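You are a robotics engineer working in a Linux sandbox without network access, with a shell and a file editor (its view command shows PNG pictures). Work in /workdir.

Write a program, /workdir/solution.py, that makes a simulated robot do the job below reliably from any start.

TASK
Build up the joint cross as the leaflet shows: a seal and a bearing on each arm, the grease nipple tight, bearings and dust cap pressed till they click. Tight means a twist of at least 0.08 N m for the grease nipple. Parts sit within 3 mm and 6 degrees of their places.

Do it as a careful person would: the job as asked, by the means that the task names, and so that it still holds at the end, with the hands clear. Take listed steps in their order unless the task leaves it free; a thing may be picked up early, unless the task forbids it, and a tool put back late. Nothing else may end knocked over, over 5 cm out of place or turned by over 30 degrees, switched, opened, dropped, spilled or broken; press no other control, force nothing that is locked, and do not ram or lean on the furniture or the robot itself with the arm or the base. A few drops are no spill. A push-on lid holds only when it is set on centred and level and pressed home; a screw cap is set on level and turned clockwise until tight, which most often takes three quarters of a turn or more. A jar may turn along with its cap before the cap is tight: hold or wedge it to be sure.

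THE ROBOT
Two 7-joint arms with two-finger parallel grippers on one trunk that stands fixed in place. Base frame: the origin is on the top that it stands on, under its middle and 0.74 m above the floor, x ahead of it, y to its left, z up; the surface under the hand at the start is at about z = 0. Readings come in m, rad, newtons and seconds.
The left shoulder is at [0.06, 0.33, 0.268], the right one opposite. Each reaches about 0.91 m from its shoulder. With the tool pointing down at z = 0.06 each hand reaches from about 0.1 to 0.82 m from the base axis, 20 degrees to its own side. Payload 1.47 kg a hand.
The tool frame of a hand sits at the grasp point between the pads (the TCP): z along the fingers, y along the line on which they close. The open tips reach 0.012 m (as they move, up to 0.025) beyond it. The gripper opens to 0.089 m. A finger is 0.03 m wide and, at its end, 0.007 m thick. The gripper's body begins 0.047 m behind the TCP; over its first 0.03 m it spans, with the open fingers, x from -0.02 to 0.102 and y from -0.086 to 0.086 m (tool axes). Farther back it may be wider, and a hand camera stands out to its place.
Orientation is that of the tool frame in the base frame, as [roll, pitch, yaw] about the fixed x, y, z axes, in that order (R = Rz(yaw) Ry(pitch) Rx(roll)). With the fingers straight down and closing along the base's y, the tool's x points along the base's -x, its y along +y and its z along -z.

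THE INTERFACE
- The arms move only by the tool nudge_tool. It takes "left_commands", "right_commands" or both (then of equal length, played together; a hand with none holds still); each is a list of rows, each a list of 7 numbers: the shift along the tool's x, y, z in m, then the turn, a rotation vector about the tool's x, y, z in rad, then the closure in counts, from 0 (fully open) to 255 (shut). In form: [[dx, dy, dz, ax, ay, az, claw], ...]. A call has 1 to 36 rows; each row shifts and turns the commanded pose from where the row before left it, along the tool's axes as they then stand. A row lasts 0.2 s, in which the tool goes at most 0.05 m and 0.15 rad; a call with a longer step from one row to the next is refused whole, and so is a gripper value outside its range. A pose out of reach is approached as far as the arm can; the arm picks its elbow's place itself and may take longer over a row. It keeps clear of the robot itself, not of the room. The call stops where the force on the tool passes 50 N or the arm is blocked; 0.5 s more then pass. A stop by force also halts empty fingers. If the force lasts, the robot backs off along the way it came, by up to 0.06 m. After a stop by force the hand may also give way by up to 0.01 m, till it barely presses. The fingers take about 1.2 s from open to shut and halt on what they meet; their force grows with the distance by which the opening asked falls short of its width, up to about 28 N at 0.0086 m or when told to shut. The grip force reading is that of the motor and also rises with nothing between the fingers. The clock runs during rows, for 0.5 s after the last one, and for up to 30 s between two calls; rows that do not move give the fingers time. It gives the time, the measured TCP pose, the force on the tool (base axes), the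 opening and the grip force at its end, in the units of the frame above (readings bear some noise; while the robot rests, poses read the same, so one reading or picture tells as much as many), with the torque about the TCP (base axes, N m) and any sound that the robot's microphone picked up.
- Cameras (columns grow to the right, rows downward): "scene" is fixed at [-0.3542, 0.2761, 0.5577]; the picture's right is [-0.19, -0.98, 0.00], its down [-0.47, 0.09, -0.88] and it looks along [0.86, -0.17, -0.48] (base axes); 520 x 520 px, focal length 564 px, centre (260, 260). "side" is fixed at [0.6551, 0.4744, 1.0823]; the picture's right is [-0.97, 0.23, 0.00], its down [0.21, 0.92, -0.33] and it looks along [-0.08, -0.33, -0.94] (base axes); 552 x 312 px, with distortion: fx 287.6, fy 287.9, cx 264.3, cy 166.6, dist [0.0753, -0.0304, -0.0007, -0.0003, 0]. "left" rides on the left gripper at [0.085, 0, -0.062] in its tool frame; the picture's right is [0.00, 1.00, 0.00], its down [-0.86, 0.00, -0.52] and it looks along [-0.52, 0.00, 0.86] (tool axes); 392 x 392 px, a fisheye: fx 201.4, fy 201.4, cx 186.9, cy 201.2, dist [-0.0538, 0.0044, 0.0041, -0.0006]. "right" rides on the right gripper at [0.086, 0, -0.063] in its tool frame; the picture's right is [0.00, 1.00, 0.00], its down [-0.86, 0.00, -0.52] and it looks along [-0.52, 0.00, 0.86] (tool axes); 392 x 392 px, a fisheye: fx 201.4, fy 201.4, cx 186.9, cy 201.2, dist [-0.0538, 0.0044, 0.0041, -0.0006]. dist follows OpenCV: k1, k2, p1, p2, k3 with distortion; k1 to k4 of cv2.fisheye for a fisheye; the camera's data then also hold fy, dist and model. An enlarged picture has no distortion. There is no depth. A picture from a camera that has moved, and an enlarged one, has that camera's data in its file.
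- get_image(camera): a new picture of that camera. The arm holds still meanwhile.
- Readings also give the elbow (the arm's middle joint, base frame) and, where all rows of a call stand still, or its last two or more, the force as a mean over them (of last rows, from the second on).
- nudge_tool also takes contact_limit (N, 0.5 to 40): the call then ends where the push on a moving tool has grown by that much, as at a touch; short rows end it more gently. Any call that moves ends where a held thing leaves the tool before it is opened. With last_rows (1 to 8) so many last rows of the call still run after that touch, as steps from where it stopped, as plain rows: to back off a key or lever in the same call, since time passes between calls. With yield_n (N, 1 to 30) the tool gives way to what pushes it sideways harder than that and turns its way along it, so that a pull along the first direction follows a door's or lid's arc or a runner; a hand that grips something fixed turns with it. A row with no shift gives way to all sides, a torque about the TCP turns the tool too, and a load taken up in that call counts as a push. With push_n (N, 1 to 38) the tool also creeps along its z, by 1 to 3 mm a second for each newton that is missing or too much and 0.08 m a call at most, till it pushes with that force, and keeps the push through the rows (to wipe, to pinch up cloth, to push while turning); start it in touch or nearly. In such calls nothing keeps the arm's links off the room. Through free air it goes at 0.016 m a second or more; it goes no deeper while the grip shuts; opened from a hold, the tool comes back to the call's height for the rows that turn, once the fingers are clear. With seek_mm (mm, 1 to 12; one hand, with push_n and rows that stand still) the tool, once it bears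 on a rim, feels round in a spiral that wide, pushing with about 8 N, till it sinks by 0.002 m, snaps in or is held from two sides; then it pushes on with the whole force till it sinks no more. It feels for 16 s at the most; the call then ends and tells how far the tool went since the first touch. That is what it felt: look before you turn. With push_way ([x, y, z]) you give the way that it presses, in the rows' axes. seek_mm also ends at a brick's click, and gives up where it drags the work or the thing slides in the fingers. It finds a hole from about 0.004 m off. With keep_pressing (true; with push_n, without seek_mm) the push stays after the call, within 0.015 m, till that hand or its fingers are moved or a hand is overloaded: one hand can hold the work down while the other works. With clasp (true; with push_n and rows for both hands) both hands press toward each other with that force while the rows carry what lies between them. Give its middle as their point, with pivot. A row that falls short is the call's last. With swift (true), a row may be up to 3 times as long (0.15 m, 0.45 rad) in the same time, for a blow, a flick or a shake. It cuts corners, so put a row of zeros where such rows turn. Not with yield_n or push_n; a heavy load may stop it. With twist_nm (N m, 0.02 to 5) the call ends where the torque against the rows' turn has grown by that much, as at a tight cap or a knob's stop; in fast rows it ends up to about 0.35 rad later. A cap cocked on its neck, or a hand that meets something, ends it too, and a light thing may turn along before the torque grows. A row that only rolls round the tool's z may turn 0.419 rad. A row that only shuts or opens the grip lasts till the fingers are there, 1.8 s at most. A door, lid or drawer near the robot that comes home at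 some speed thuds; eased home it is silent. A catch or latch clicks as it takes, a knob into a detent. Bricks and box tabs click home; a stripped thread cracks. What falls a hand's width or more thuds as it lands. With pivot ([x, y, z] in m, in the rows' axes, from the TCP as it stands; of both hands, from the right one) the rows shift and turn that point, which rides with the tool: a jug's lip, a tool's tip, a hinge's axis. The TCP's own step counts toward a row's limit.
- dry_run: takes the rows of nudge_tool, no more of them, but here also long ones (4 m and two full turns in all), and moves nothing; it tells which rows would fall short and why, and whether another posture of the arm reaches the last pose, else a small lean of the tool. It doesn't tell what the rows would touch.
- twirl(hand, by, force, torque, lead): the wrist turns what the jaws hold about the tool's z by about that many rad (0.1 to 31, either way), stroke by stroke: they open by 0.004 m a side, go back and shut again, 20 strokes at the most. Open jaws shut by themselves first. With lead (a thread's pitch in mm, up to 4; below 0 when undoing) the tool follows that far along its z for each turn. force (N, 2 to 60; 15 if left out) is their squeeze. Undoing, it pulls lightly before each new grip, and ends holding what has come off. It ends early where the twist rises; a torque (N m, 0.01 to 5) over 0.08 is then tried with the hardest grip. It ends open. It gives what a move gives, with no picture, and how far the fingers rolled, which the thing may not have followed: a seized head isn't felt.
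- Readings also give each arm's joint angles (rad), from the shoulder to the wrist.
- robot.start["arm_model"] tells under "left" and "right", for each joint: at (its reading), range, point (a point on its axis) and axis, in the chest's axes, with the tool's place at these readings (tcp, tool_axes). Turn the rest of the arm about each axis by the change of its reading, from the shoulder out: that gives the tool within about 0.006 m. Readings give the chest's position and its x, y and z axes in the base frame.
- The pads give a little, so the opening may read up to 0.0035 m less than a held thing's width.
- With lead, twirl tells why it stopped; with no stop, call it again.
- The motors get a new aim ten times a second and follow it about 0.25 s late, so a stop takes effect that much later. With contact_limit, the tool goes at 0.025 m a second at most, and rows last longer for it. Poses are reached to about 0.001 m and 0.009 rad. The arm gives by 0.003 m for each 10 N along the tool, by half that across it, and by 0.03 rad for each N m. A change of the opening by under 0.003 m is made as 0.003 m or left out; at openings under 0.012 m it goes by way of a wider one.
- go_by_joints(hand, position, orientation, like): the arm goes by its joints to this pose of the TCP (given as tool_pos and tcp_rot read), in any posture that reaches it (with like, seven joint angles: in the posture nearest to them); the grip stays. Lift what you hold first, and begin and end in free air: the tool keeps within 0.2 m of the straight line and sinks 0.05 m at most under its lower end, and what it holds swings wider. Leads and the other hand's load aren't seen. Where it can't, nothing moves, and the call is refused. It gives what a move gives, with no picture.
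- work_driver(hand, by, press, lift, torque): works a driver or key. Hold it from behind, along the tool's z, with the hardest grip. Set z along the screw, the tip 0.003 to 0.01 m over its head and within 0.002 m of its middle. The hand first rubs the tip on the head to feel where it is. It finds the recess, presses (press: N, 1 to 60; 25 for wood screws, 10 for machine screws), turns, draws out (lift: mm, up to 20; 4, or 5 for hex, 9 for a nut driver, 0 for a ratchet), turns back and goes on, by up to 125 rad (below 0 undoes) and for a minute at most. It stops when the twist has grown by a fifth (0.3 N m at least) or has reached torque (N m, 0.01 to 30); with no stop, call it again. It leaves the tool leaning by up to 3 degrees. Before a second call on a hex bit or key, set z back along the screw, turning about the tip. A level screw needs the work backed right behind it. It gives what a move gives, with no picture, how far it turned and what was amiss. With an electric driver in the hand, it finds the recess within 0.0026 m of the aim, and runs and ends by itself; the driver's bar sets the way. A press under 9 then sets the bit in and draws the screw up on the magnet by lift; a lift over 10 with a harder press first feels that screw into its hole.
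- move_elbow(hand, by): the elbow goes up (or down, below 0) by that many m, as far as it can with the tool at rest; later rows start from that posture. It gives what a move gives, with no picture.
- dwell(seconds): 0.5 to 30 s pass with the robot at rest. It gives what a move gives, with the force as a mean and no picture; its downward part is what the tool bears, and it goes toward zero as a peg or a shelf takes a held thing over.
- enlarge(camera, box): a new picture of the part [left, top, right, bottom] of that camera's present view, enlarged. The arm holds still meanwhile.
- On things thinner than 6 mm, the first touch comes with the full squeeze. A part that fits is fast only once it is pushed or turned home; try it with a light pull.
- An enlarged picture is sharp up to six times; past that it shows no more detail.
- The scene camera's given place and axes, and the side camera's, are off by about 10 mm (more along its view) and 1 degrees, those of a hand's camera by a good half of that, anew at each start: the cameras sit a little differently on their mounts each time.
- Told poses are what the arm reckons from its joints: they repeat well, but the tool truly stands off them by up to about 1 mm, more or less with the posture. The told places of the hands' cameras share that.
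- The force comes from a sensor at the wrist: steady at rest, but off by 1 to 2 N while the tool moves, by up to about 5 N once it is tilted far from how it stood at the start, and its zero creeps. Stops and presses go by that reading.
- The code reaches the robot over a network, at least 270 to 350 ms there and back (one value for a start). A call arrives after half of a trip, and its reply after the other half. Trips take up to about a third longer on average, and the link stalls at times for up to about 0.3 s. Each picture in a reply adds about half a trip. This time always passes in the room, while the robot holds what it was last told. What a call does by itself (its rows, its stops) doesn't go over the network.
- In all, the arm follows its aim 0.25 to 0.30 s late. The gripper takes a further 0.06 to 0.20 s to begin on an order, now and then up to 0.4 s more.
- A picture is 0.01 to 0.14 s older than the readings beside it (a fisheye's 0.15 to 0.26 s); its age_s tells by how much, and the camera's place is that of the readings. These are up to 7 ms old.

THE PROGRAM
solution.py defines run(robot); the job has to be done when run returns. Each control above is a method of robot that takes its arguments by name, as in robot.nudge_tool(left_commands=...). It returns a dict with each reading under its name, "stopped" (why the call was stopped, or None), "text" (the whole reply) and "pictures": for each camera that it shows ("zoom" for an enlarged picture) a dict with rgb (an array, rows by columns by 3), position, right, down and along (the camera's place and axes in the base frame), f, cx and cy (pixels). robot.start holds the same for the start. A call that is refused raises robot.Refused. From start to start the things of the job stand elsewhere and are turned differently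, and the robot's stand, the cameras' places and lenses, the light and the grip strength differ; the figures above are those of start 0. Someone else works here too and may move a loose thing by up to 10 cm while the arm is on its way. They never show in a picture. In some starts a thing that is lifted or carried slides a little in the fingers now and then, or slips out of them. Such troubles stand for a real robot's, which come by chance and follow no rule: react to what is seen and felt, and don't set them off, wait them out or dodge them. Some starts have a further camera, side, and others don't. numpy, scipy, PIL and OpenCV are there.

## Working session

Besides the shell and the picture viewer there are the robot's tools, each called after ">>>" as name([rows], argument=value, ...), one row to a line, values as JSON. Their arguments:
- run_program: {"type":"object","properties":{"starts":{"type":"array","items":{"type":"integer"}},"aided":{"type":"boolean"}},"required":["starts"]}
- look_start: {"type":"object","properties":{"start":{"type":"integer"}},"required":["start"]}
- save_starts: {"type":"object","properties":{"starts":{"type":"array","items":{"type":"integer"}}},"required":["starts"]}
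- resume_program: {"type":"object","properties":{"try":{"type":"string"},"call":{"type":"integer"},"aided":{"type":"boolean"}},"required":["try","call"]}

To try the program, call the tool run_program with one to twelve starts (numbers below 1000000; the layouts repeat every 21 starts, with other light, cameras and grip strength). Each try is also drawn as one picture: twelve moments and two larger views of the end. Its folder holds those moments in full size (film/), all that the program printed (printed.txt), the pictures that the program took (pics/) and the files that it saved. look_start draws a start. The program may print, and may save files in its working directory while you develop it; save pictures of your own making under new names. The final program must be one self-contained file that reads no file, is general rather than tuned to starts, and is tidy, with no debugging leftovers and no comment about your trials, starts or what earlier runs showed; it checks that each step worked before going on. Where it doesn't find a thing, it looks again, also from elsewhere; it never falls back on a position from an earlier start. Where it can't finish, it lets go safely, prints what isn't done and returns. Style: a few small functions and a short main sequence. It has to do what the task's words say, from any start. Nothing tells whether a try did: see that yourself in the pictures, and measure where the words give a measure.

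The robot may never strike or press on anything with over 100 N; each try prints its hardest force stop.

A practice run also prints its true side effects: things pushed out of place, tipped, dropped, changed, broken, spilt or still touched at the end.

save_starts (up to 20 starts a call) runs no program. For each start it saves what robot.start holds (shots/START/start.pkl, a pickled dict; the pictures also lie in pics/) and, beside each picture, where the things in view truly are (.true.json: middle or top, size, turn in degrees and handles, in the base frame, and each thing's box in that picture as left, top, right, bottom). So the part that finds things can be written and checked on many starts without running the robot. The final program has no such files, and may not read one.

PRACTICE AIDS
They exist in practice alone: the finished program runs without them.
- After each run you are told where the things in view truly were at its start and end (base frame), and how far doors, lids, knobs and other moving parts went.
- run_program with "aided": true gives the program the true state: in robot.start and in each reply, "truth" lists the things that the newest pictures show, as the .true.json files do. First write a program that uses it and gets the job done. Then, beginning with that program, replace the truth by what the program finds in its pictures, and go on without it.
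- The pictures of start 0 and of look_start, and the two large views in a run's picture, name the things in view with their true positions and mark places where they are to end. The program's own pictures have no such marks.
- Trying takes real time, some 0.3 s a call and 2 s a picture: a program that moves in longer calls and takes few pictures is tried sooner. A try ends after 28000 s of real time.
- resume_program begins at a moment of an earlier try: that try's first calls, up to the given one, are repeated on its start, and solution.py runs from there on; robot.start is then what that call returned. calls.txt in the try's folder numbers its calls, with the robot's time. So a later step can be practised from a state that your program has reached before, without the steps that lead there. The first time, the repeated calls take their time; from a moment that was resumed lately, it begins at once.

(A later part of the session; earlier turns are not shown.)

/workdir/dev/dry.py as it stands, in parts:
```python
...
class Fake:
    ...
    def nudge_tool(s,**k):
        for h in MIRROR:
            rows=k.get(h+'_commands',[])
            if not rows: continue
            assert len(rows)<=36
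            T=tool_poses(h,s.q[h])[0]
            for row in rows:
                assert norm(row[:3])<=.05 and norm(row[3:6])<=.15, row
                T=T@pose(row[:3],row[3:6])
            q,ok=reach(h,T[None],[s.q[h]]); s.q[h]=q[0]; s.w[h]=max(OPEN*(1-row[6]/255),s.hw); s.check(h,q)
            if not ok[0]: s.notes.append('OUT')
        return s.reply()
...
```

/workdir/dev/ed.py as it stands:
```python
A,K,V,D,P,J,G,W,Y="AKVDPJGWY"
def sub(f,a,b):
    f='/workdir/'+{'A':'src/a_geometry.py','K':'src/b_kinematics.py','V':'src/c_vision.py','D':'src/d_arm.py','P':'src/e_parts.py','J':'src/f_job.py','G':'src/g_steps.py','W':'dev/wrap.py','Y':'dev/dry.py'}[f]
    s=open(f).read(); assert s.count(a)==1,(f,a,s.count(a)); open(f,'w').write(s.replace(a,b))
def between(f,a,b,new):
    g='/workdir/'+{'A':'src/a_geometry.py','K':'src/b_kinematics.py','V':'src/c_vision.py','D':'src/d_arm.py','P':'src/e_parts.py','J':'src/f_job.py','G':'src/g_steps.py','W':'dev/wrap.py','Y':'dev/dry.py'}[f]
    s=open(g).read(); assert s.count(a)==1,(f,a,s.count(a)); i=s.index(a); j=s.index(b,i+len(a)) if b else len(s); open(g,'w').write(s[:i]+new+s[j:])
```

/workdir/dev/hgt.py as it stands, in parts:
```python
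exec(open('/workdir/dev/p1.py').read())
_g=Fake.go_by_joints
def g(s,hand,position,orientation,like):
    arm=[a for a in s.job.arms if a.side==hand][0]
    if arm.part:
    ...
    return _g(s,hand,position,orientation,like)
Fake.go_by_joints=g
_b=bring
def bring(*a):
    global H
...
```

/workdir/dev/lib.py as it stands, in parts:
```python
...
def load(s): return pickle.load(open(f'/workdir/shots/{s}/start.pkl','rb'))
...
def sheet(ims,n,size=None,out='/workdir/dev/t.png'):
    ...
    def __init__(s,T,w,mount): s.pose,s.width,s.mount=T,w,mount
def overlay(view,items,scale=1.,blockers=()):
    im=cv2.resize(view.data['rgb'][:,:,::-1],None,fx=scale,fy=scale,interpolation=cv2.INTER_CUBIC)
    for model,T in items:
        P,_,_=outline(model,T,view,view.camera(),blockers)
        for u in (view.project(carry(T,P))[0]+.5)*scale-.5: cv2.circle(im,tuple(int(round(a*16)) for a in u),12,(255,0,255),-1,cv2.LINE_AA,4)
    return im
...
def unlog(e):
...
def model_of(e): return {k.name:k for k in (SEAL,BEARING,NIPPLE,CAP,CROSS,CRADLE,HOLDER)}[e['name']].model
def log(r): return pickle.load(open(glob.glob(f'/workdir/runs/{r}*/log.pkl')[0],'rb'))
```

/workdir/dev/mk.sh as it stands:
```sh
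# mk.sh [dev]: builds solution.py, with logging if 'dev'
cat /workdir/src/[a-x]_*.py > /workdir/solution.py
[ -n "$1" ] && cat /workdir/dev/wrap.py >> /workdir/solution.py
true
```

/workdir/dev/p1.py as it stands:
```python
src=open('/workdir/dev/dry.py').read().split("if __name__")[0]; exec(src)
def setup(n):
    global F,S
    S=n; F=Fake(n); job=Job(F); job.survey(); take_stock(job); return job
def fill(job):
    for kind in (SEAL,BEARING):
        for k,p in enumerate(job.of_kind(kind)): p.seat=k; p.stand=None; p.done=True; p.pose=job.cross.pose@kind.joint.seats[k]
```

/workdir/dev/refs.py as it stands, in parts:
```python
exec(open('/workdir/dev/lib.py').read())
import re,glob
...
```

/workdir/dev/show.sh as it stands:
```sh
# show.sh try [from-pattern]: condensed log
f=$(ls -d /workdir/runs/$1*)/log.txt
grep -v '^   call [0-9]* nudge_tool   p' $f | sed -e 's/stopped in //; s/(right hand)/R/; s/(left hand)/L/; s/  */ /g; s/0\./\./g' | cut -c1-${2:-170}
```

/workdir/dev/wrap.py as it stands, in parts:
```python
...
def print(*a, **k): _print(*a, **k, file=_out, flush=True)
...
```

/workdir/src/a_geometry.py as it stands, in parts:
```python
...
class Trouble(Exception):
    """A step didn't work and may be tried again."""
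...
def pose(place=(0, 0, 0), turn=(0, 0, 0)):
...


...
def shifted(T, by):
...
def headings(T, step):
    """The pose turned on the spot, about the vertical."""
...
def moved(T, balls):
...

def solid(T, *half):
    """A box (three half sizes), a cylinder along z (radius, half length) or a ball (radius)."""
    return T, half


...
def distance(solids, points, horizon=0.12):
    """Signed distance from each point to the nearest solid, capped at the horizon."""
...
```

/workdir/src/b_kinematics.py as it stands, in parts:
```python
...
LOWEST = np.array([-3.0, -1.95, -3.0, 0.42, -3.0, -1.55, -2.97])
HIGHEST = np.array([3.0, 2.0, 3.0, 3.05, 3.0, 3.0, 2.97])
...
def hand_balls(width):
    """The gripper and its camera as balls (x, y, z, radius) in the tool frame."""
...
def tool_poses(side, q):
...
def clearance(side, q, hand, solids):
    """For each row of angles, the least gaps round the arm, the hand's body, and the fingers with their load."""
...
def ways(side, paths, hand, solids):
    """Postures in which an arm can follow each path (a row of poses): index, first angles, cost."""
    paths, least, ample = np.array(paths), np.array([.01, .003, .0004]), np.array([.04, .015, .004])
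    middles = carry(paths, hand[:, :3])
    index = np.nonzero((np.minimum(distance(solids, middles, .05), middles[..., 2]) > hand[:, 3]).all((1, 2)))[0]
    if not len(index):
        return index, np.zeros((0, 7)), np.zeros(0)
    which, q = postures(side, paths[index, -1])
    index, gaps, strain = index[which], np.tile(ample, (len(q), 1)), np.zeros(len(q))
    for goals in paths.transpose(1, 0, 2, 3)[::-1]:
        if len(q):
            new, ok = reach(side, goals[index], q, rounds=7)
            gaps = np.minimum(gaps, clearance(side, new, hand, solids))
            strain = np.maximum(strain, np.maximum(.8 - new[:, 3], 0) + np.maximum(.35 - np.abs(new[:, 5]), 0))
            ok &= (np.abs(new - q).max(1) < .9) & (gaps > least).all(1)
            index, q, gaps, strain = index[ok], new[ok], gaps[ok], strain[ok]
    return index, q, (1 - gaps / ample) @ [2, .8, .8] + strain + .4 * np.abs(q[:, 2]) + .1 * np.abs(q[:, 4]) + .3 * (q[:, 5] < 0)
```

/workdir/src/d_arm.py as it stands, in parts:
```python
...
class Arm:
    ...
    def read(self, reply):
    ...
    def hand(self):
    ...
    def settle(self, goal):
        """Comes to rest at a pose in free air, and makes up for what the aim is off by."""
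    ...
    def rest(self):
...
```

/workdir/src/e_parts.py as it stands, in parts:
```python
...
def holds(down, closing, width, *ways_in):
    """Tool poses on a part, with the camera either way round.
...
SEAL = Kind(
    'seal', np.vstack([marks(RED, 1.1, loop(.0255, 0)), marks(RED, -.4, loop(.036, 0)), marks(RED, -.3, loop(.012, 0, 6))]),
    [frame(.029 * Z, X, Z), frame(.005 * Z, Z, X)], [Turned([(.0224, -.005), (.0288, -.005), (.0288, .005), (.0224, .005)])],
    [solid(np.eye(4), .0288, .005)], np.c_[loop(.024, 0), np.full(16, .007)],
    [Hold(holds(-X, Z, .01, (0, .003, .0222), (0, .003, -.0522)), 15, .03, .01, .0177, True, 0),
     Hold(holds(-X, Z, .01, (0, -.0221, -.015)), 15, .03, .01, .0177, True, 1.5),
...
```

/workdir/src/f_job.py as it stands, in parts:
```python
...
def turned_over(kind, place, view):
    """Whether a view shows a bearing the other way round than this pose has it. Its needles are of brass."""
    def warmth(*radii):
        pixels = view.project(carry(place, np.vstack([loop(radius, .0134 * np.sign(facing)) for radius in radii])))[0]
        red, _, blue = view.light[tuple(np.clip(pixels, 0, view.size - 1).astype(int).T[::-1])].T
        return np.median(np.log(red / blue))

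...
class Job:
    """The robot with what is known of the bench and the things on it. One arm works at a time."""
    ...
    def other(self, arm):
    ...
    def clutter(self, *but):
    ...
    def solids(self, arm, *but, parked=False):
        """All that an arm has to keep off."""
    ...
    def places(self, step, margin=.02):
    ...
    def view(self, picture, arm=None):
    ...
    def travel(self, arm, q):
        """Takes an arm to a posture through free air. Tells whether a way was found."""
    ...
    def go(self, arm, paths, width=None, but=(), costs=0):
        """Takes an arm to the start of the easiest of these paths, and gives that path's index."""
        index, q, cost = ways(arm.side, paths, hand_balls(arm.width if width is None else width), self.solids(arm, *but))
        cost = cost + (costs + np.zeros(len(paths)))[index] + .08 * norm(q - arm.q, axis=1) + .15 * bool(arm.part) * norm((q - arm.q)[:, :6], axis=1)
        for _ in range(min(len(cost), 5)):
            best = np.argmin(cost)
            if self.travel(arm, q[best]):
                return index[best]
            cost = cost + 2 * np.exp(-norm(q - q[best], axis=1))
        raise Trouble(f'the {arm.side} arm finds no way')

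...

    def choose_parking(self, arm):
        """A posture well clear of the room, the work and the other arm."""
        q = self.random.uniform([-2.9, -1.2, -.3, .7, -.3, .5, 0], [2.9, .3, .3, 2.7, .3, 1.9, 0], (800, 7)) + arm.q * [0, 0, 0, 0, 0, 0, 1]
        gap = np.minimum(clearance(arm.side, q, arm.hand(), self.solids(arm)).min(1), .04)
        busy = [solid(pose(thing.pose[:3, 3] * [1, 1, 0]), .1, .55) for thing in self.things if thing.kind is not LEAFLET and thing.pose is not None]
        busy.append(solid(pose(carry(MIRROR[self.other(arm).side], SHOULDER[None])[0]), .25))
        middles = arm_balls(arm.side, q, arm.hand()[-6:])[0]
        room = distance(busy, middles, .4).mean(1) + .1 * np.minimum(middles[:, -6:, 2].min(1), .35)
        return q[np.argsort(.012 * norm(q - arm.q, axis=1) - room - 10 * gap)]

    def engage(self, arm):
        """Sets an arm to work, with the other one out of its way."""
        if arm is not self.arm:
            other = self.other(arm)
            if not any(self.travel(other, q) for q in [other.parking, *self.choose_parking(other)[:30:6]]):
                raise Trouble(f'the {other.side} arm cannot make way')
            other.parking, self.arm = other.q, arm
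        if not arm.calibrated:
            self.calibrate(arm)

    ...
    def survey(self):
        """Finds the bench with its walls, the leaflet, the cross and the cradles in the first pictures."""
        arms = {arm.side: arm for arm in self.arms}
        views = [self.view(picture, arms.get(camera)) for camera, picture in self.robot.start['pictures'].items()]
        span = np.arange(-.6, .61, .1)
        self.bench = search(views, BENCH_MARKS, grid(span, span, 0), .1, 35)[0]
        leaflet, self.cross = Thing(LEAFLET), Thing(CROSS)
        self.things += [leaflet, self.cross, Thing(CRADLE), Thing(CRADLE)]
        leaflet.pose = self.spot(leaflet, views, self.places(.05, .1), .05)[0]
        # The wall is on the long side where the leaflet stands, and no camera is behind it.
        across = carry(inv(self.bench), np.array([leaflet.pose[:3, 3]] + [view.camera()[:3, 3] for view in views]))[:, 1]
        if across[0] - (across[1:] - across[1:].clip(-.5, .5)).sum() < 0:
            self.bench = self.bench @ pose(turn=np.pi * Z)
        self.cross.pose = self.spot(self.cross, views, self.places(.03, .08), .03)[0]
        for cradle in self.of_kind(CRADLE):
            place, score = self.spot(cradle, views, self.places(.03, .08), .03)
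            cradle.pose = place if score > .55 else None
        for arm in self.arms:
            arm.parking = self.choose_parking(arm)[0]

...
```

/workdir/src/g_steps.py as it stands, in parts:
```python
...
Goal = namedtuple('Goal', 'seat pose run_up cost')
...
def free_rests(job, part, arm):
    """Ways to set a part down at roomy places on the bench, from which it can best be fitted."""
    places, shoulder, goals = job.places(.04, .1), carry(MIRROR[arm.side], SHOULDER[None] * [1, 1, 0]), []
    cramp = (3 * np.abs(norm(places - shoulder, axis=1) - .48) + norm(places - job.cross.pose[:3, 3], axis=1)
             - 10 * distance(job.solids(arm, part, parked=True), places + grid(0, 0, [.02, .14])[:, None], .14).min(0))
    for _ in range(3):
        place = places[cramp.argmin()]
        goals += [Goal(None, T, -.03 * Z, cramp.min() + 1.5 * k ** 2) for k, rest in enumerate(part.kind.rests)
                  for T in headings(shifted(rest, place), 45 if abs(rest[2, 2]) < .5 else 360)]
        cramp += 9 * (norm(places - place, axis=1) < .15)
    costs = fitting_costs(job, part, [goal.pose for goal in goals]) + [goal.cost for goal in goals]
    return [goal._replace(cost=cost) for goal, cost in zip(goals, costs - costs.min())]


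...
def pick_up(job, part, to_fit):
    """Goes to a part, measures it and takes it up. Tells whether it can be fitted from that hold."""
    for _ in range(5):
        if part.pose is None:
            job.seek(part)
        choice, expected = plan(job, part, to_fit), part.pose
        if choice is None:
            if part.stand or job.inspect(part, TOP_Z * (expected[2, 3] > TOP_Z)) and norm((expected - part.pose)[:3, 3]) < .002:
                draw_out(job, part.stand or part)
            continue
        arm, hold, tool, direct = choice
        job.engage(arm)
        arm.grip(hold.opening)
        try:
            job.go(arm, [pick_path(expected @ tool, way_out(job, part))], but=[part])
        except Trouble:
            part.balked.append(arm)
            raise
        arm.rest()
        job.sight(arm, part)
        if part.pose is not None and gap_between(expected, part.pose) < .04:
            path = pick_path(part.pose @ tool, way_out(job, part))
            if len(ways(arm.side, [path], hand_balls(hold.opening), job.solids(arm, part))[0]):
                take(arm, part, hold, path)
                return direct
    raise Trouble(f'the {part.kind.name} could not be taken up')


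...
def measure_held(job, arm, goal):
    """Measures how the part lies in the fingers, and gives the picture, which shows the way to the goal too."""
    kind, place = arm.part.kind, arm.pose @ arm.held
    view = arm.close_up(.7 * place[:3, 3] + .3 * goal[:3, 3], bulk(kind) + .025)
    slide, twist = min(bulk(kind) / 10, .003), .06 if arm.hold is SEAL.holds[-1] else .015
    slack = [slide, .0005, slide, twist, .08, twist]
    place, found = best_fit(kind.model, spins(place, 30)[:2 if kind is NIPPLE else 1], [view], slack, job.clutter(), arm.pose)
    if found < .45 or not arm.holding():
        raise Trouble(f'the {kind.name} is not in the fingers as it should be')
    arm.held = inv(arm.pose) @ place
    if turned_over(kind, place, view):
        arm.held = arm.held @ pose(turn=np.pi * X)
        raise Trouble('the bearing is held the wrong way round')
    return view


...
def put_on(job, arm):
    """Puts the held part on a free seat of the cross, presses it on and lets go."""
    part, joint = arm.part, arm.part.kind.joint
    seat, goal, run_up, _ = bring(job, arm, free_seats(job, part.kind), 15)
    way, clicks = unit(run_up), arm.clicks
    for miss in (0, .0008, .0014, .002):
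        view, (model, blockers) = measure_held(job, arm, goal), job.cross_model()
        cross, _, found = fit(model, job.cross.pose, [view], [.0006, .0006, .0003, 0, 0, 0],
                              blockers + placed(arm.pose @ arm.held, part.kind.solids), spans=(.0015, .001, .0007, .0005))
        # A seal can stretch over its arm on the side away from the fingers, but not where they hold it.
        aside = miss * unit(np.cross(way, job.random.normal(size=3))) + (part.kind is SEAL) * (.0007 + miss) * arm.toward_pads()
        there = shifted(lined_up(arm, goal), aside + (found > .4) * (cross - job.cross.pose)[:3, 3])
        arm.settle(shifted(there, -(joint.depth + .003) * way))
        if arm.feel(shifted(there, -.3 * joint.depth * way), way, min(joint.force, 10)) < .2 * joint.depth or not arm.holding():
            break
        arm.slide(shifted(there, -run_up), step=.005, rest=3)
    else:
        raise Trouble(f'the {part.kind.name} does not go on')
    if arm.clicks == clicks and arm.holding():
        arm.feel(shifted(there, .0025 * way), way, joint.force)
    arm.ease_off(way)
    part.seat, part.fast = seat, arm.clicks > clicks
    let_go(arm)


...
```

```bash
cd /workdir; export OMP_NUM_THREADS=1; sh dev/show.sh 036_start74 150 | grep -v "spot cradle\|track cradle" | sed -n '/mount ==== seal/,$p' | awk '/does not go on/{f=1} {a[NR]=$0} f&&!n{n=NR} END{for(i=n-14;i<n+26;i++)print a[i]}'; sh dev/show.sh 036_start83 150 | grep -B5 -A3 "wrong way"; sh dev/show.sh 036_start74 150 | grep -B3 -A5 "not home"
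```

```text
[120 t210] take right seal hold 0 tilt 0 aside .00 x -.037
[127 t226] put_on w .0101
 #14 measure_held seal found .47 at [ .6172 -.0244 .0724] moved [ 4.5 -.1 5.4] turn [-.007 .003 .008] 
 #15 put_on cross found .69 at [ .6797 -.0943 .0001] moved [-.4 -.2 .1] turn [ . . -.] 
 feel short 13.9 felt [-5.8 5.6 . ] torque [ .38 .02 -.05]
 #16 measure_held seal found .50 at [ .6209 -.0291 .0705] moved [7.9 .2 7.8] turn [ .004 -.015 .002] 
 #17 put_on cross found .56 at [ .6798 -.0944 . ] moved [-.3 -.3 . ] turn [ . . -.] 
 feel short 15.9 felt [-6.6 5. .3] torque [ .36 .5 -.42]
 #18 measure_held seal found .56 at [ .6251 -.0344 .0895] moved [-.9 -.9 -1.2] turn [-.001 .001 -.001] 
 #19 put_on cross found .63 at [ .6797 -.0942 -. ] moved [-.4 -. -. ] turn [ . . -.] 
 feel short 1.0 felt [-6.6 4.9 -.2] torque [ .2 .24 -.19]
 #20 measure_held seal found .74 at [ .6235 -.036 .0828] moved [-2.2 -.2 .5] turn [.005 . .002] 
 #21 put_on cross found .60 at [ .6797 -.0942 . ] moved [-.3 -.1 . ] turn [ . . -.] 
 feel short 1.0 felt [-6.4 5.5 .2] torque [ .16 -.03 -.06]
the seal does not go on
[171 t288] recover !!!!
[173 t292] set_down w .0101
 #22 measure_held seal found .66 at [.2489 .1074 .0582] moved [.6 . .5] turn [-. -.002 .001] 
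[197 t327] mount ==== seal
 spot seal .60 [.25 .101 .029] x [. . 1.] z [1. .08 . ]
 #23 sight seal found 1.00 at [.2496 .0984 .029 ] moved [-.6 -3. . ] turn [ . . -.207] 
[202 t335] take right seal hold 0 tilt 0 aside .00 x .037
[207 t348] put_on w .0101
 #24 measure_held seal found .99 at [ .614 -.028 .078] moved [ .2 .2 -.1] turn [-.003 -.013 .01 ] 
 #25 put_on cross found .82 at [ .6801 -.0943 -. ] moved [-. -.2 -. ] turn [ . . -.] 
[230 t383] push_home 
 #26 short_of_seat seal found .82 at [ .6343 -.0481 .0777] moved [ -.3 -.2 -13.9] turn [ . -.008 . ] 
 #27 short_of_seat seal found .81 at [ .6446 -.0584 .0779] moved [-.1 -.1 .7] turn [ .002 .003 -. ] 
[253 t416] mount ==== seal
 #30 sight seal found .88 at [ .2696 -.1385 .037 ] moved [ 1.4 -.3 . ] turn [ . . -.025] 
[258 t423] take right seal hold 0 tilt 0 aside .00 x -.037
[265 t438] put_on w .0101
 #31 measure_held seal found .38 at [ .7451 -.1605 .077 ] moved [.5 .1 .3] turn [-.001 -.003 .001] 
the seal is not in the fingers as it should be
[276 t454] recover !!!!
[278 t459] set_down w .0101
 #32 measure_held seal found .39 at [ .6827 -.3386 .0588] moved [.6 . .2] turn [-.001 -.002 .001] 
the seal is not in the fingers as it should be
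[286 t472] set_down w .0101
 #33 measure_held seal found .39 at [ .6826 -.3383 .0589] moved [.7 . .2] turn [-.001 -.002 .001] 
 #49 track cradle found .58 at [.2929 .4102 . ] moved [-1.4 -.3 . ] turn [ . . -.002] 
 #50 sight bearing found .73 at [.3293 .3618 .0378] moved [-.2 .4 . ] turn [. . .001] 
[358 t604] take left bearing hold 0 tilt 0 aside .00 x .000
[365 t622] put_on w .0604
 #51 measure_held bearing found .63 at [ .1329 -.0088 .0739] moved [-.1 .1 3.9] turn [-.001 -.126 .005] 
the bearing is held the wrong way round
[377 t641] recover !!!!
[379 t646] set_down w .0604
 #52 measure_held bearing found .66 at [ .434 -.1766 .0591] moved [.5 . .2] turn [-.001 .087 .006] 
the bearing is held the wrong way round
[390 t666] set_down w .0604
 #53 measure_held bearing found .88 at [ .433 -.1768 .0597] moved [-.4 -.1 .1] turn [ . .035 -.014] 
[402 t685] mount ==== bearing
 call 696 nudge_tool {'heard': 'snap'} p [ .6778 -.0905 .1543] F [-3.6, -1.9, 11.5] w .0137
 feel short 2.1 felt [-4.2 -1.8 11.2] torque [-.12 .16 -.07]
 #83 short_of_seat dust cap found .48 at [ .6802 -.0949 .1403] moved [ .1 .8 -9.1] turn [ .002 -. . ] 
the dust cap is not home
[700 t1226] recover !!!!
[702 t1231] mount ==== dust cap
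[702 t1231] push_home 
 #84 short_of_seat dust cap found .85 at [ .6803 -.0943 .131 ] moved [.2 .2 .2] turn [ .002 -.001 . ] 
 #85 short_of_seat dust cap found .81 at [ .6803 -.0943 .131 ] moved [.3 .2 .2] turn [ .001 .001 -. ] 
```

```bash
cd /workdir; export OMP_NUM_THREADS=1; python3 - <<'E'
exec(open('/workdir/dev/lib.py').read())
ims=[]
for run,idx in (('036_start74',(14,31,24)),('036_start72',(28,)),('036_start83',(51,52))):
    L=log(run)
    for i in idx:
        e=L[i]; v=unlog(e)[0]
        im=overlay(v,[(model_of(e),e['R'])],420/max(v.size),e['blockers']); cv2.putText(im,'%d %.2f'%(i,e['found']),(4,16),0,.55,(0,255,255),1); ims.append(im)
sheet(ims,3)
E
```

```text
(no output)
```

View /workdir/dev/t.png

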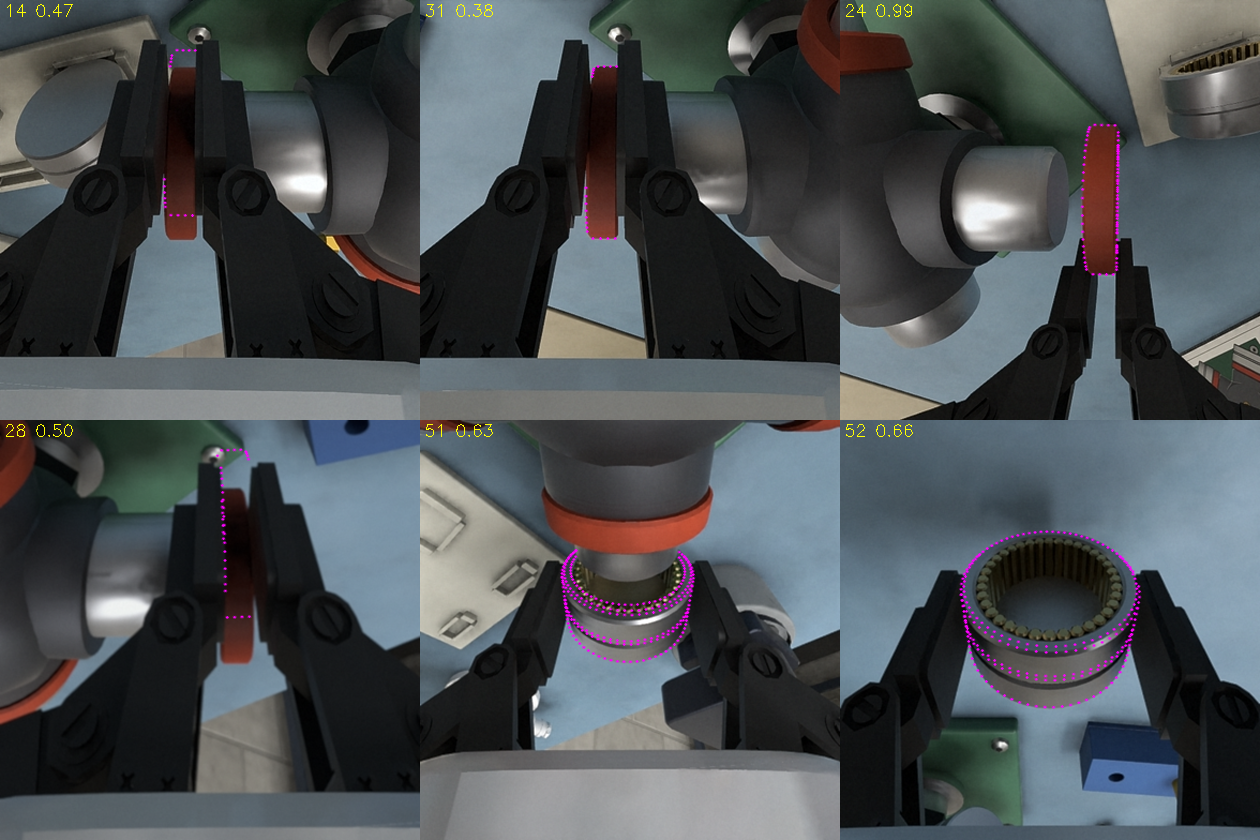

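```bash
cd /workdir; export OMP_NUM_THREADS=1; cat > /tmp/e5.py <<'E'
exec(open('/workdir/dev/ed.py').read())
sub(P,"holds(-X, Z, .01, (0, .003, .0222), (0, .003, -.0522))","[holds(-X, closing, .01, (0, .003, -.0522))[0] for closing in (Z, -Z)]")
sub(G,"    if turned_over(kind, place, view):\n        arm.held","    if arm.part.last is not None and turned_over(kind, place, view):\n        arm.held")
sub(J,"""        red, _, blue = view.light[tuple(np.clip(pixels, 0, view.size - 1).astype(int).T[::-1])].T
        return np.median(np.log(red / blue))""","""        red, _, blue = view.light[tuple(np.clip(pixels, 0, view.size - 1).astype(int).T[::-1])].T
        return np.median(np.log(red / blue))""")
sub(G,"""        arm.settle(shifted(there, -(joint.depth + .003) * way))
""","""        hand = moved(there, hand_balls(arm.width))
        if (distance(job.clutter(), hand[:, :3]) - hand[:, 3]).min() < -.001:
            raise Trouble(f'the {part.kind.name} has slid too far in the fingers')
        arm.settle(shifted(there, -(joint.depth + .003) * way))
""")
E
python3 /tmp/e5.py; cat > dev/p5.py <<'E'
exec(open('/workdir/dev/p1.py').read())
print([inv(t)[:3,3].round(3) for t in SEAL.holds[0].tools])
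_e=Job.engage
def e(job,arm):
    try: _e(job,arm)
    except Trouble:
        o=job.other(arm); so=job.solids(o); print('start',o.q.round(2),o.pose[:3,3].round(2),clearance(o.side,o.q[None],o.hand(),so).round(3),'park',o.parking.round(2),tool_poses(o.side,o.parking)[0,:3,3].round(2),clearance(o.side,o.parking[None],o.hand(),so).round(3))
        print(' other',arm.q.round(2),arm.pose[:3,3].round(2), 'bench',job.bench[:3,3].round(2),job.bench[:3,1].round(2)); pickle.dump((o.side,o.q,o.parking,o.hand(),so),open('/tmp/r.pkl','wb')); raise SystemExit
Job.engage=e
import pickle
S=int(sys.argv[1]); F=Fake(S)
try: run(F)
finally: print(F.notes)
E
python3 dev/p5.py 3
```

```text
[array([0.037, 0.   , 0.022]), array([ 0.037, -0.   ,  0.022])]
start [ 1.26 -0.32  0.    2.59  0.    0.88 -0.33] [ 0.17 -0.    0.16] [[0.043 0.054 0.032]] park [ 2.36 -0.61  0.25  2.06  0.06  1.13 -2.15] [-0.3  -0.15  0.48] [[0.043 0.054 0.093]]
 other [-2.09  0.25 -0.03  1.52  0.22  1.69  2.6 ] [-0.14  0.76  0.3 ] bench [0.41 0.22 0.  ] [ 0.7  -0.71  0.  ]
['Rg2/0>0', 'Rs0/0>0', 'Rs0/0>0', 'Rs0/45>0']
```

```bash
cd /workdir; export OMP_NUM_THREADS=1; cat > /tmp/e6.py <<'E'
exec(open('/workdir/dev/ed.py').read())
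sub(J,"""    def choose_parking(self, arm):
        \"\"\"A posture well clear of the room, the work and the other arm.\"\"\"""","""    def parkings(self, arm):
        \"\"\"Postures well clear of the room, the work and the other arm, the best first.\"\"\"""")
sub(J,"        return q[np.argsort(.012 * norm(q - arm.q, axis=1) - room - 10 * gap)]\n","        return q[varied(.012 * norm(q - arm.q, axis=1) - room - 10 * gap, q[:, :1], .25, 8)]\n")
sub(J,"[other.parking, *self.choose_parking(other)[:30:6]]","[other.parking, *self.parkings(other)]")
sub(J,"self.choose_parking(arm)[0]","self.parkings(arm)[0]")
between(J,"        for _ in range(min(len(cost), 5)):","        raise Trouble(f'the {arm.side} arm finds","""        for best in varied(cost, q, 2, 5):
            if self.travel(arm, q[best]):
                return index[best]
""")
between(G,"    for _ in range(3):\n        place = places[cramp.argmin()]","    costs = fitting_costs","""    for best in varied(cramp, places / .12, 6, 3):
        goals += [Goal(None, T, -.03 * Z, cramp[best] + 1.5 * k ** 2) for k, rest in enumerate(part.kind.rests)
                  for T in headings(shifted(rest, places[best]), 45 if abs(rest[2, 2]) < .5 else 360)]
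""")
sub(A,"def solid(T, *half):",'''def varied(costs, points, penalty, n):
    """The indices of up to n cheap points. Lying within a unit or so of an earlier one costs the penalty."""
    chosen = []
    for _ in range(min(n, len(costs))):
        chosen.append(np.argmin(costs))
        costs = costs + penalty * np.exp(-norm(points - points[chosen[-1]], axis=1))
    return chosen


def solid(T, *half):''')
E
python3 /tmp/e6.py;  (python3 dev/hgt.py 3 6 1 0 > /tmp/h1 2>&1 &  python3 dev/hgt.py 20 5 7 13 16 > /tmp/h2 2>&1; wait); cat /tmp/h1 /tmp/h2 | cut -c1-260
```

```text
3 t30 calls 543 24/69 16/18 17/19 22/52 21/70 16/30 15/23 15/38 51/178 20/54 20/31 | Rg2/0>0 Rs0/0>0 Rs0/0>0 Rs0/45>0 Ls0/0>14 Lb0/0>0 Lb0/0>0 Lb0/0>15 Lb0/47>52 Lg0/5>84 twirl36 Ld0/0>0
6 t16 calls 452 16/19 19/45 20/53 18/69 15/12 20/45 20/45 24/65 19/22 19/28 | Rs0/0>0 Rs0/0>0 Rs0/0>0 Rs0/0>0 Rb0/0>0 Rb0/0>0 Rb0/0>0 Rb0/0>0 Rg0/5>84 twirl36 Rd0/0>0
1 t26 calls 667 38/109 35/92 15/13 35/96 20/30 35/60 39/83 15/29 32/77 28/64 33/71 33/77 19/25 | Rg2/31>31 Ls2/29>29 Ls0/0>0 Ls2/29>29 Ls0/0>0 Ls0/15>30 Ls0/45>14 Rb0/30>0 Lb0/15>0 Lb0/27>27 Rb0/30>29 Rg4/65>24 twirl14 Rd0/0>0
0 t20 calls 486 15/9 16/17 20/59 20/66 16/28 15/21 20/55 13/34 15/16 10/14 17/32 19/27 | Ls0/0>0 Ls0/0>0 Ls0/0>0 Ls0/45>0 Lb0/0>0 Lb0/15>15 Lb0/15>0 Lb1/40>0 Lb0/0>0 Lg2/5>5 Lg0/5>84 twirl36 Ld0/0>0
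20 t19 calls 496 21/28 15/22 22/81 19/72 15/11 16/39 19/49 18/80 15/39 19/33 20/21 | Ls0/0>0 Ls0/30>0 Ls0/15 OUT>0 Ls0/0>0 Lb0/0>0 Lb0/14>0 Lb0/0>0 Lb0/0>0 Lg3/22>22 Lg0/5>84 twirl36 Ld0/22>22
5 t19 calls 487 20/36 16/23 20/54 26/83 18/33 19/31 16/37 15/80 15/28 17/31 19/19 | Ls0/0>0 Ls0/0>0 Ls0/15>0 Ls0/30>0 Lb0/0>0 Lb0/0>0 Lb0/15>0 Lb1/30>0 Lb0/0>0 Lg0/5>84 twirl36 Ld0/0>0
7 t16 calls 467 11/36 20/25 16/23 17/30 22/62 15/11 15/24 20/62 20/65 17/34 19/20 | Rg2/5>5 Rs0/0>0 Rs0/0>0 Rs0/0>0 Rs0/15>30 Rb0/0>0 Rb0/0>0 Rb0/0>0 Rb0/30>29 Rg0/5>84 twirl36 Rd0/0>0
13 t17 calls 512 13/26 16/39 15/24 15/63 30/130 24/46 15/27 18/66 15/51 20/32 19/19 | Rg1/11>11 Rs0/0>0 Rs0/0>14 Rs0/0>0 Rs0/0>60 Rb0/27>27 Rb0/0>0 Rb0/0>15 Rb0/0>15 Rg0/5>84 twirl36 Rd0/0>0
the fingers met something on their way to the seal
16 t27 calls 500 18/31 15/21 20/78 19/57 16/26 15/18 23/81 15/51 11/33 19/32 19/29 | Rs0/15>0 Rs0/0 OUT Rs0/0 OUT OUT OUT>1 Rs0/0>0 Rs0/15>45 Rb0/0>0 Rb0/0>0 Rb0/0>15 Rb0/0>29 Rg2/5>5 Rg0/5>84 twirl36 Rd0/0>0
```

```bash
cd /workdir; export OMP_NUM_THREADS=1; sed -i "s/if not ok\[0\]: s.notes.append('OUT')/if not ok[0]: s.notes.append('OUT%s'%q[0].round(2))/" dev/dry.py; (python3 dev/dry.py 16 > /tmp/h1 2>&1 &  python3 dev/dry.py 20 > /tmp/h2 2>&1; wait); cat /tmp/h1 /tmp/h2 | cut -c1-400; python3 - <<'E'
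import pickle
s=pickle.load(open('/workdir/shots/16/start.pkl','rb')); m=s['arm_model']['right']
print([j['range'] for j in m['joints']] if 'joints' in m else m)
E
```

```text
the fingers met something on their way to the seal
16 t28 calls 500 low 0.043 Rs0/15>0 Rs0/0 OUT[ 0.56 -0.52  0.    3.05  0.    0.59 -1.  ] Rs0/0 OUT[-0.12 -0.76  0.    3.05  0.    0.84  0.65] OUT[-0.12 -0.77  0.    3.05  0.    0.85  0.64] OUT[-0.13 -0.77  0.    3.05  0.    0.85  0.64]>1 Rs0/0>0 Rs0/15>45 Rb0/0>0 Rb0/0>0 Rb0/0>15 Rb0/0>29 Rg2/5>5 Rg0/5>84 twirl36 Rd0/0>0
20 t17 calls 496 low 0.040 Ls0/0>0 Ls0/30>0 Ls0/15 OUT[-0.53 -0.45  0.    3.05  0.36  0.71 -2.37]>0 Ls0/0>0 Lb0/0>0 Lb0/14>0 Lb0/0>0 Lb0/0>0 Lg3/22>22 Lg0/5>84 twirl36 Ld0/22>22
{'at': [-1.1781, -0.40003, 0.57893, 1.95966, 0.21118, 1.5228, 2.49216], 'range': [[-3.05433, 3.05433], [-2.02458, 2.05949], [-3.05433, 3.05433], [-0.05236, 3.15905], [-3.05433, 3.05433], [-1.65806, 3.10669], [-3.05433, 3.05433]], 'point': [[0.06, -0.33, 0.0], [0.06, -0.33, 0.0], [0.0163, -0.2246, 0.2699], [0.0584, -0.251, 0.287], [0.3442, -0.4461, 0.3464], [0.3442, -0.4461, 0.3464], [0.4047, -0.4922, 0.2494]], 'axis': [[0.0, 0.0, 1.0], [0.9239, 0.3826, 0.0], [-0.149, 0.3599, 0.921], [0.5806, 0.7858, -0.2131], [0.7972, -0.6019, -0.0475], [0.6024, 0.7982, -0.0039], [-0.002, -0.0034, -1.0]], 'slides': [False, False, False, False, False, False, False], 'tcp': [0.4044, -0.4927, 0.0996], 'tool_axes': [[-1.0, -0.003, 0.002], [-0.003, 1.0, -0.0034], [-0.002, -0.0034, -1.0]]}
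```

```bash
cd /workdir; export OMP_NUM_THREADS=1; cat > /tmp/e7.py <<'E'
exec(open('/workdir/dev/ed.py').read())
sub(K,"""            strain = np.maximum(strain, np.maximum(.8 - new[:, 3], 0) + np.maximum(.35 - np.abs(new[:, 5]), 0))
""","""            cramps = np.c_[.8 - new[:, 3], .35 - np.abs(new[:, 5]), .6 - 3 * np.minimum(new - LOWEST, HIGHEST - new).min(1)]
            strain = np.maximum(strain, np.maximum(cramps, 0).sum(1))
""")
sub(G,"""            if len(ways(arm.side, [path], hand_balls(hold.opening), job.solids(arm, part))[0]):
""","""            if (norm(ways(arm.side, [path], hand_balls(hold.opening), job.solids(arm, part))[1] - arm.q, axis=1) < .8).any():
""")
E
python3 /tmp/e7.py; (python3 dev/dry.py 16 0 9 3 > /tmp/h1 2>&1 &  python3 dev/dry.py 20 1 4 15 > /tmp/h2 2>&1; wait); cat /tmp/h1 /tmp/h2 | cut -c1-300; sh dev/mk.sh dev
```

```text
16 t30 calls 491 low 0.039 Rs0/15>0 Rs0/0>15 Rs0/0>30 Rs0/0>0 Rb0/0>0 Rb0/0>15 Rb0/0>15 Rb0/0>45 Rg2/22>22 Rg0/5>84 twirl36 Rd0/0>0
0 t23 calls 482 low 0.034 Ls0/0>0 Ls0/0>0 Ls0/0>0 Ls0/45>0 Lb0/0>0 Lb0/15>15 Lb0/15>0 Lb1/40>0 Lb0/0>0 Lg2/5>5 Lg0/5>84 twirl36 Ld0/0>0
9 t21 calls 490 low 0.043 Lg2/0>0 Ls0/0>0 Ls0/0>0 Ls0/30>0 Ls0/30>0 Lb0/0>0 Lb0/0>0 Lb0/30>0 Lb1/69>0 Lb0/0>0 Lg0/5>84 twirl36 Ld0/22>22
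3 t33 calls 526 low 0.031 Rg2/0>0 Rs0/0>0 Rs0/0>0 Rs0/45>0 Ls0/0>14 Lb0/0>0 Lb0/0>15 Lb0/0>30 Lb0/45>45 Lg0/5>84 twirl36 Ld0/22>22
20 t19 calls 497 low 0.040 Ls0/0>0 Ls0/45>0 Ls0/15 OUT[-0.53 -0.45  0.    3.05  0.36  0.71 -2.37]>0 Ls0/29>0 Lb0/0>0 Lb0/22>22 Lb0/15>0 Lb0/0>0 Lg3/22>22 Lg0/5>84 twirl36 Ld0/22>22
1 t28 calls 660 low 0.023 Rg2/31>31 Ls2/29>29 Ls0/0>0 Ls2/29>29 Ls0/0>30 Ls0/0>15 Ls0/45>14 Rb0/30>0 Lb0/15>0 Lb0/27>27 Rb0/30>29 Rg4/65>24 twirl14 Rd0/0>0
4 t17 calls 492 low 0.037 Rg2/22>22 Rs0/0>0 Rs0/0>0 Rs0/15>0 Ls0/0>0 Lb0/0>0 Lb0/0>0 Lb0/15>15 Lb0/27>22 Rg0/5>84 twirl36 Rd0/22>22
15 t18 calls 453 low 0.043 Ls0/0>0 Ls0/0>0 Ls0/14>0 Ls1/45>14 Lb0/0>0 Lb0/15>0 Lb0/14>0 Lb1/40>0 Lb0/0>0 Lg0/5>84 twirl36 Ld0/22>22
```

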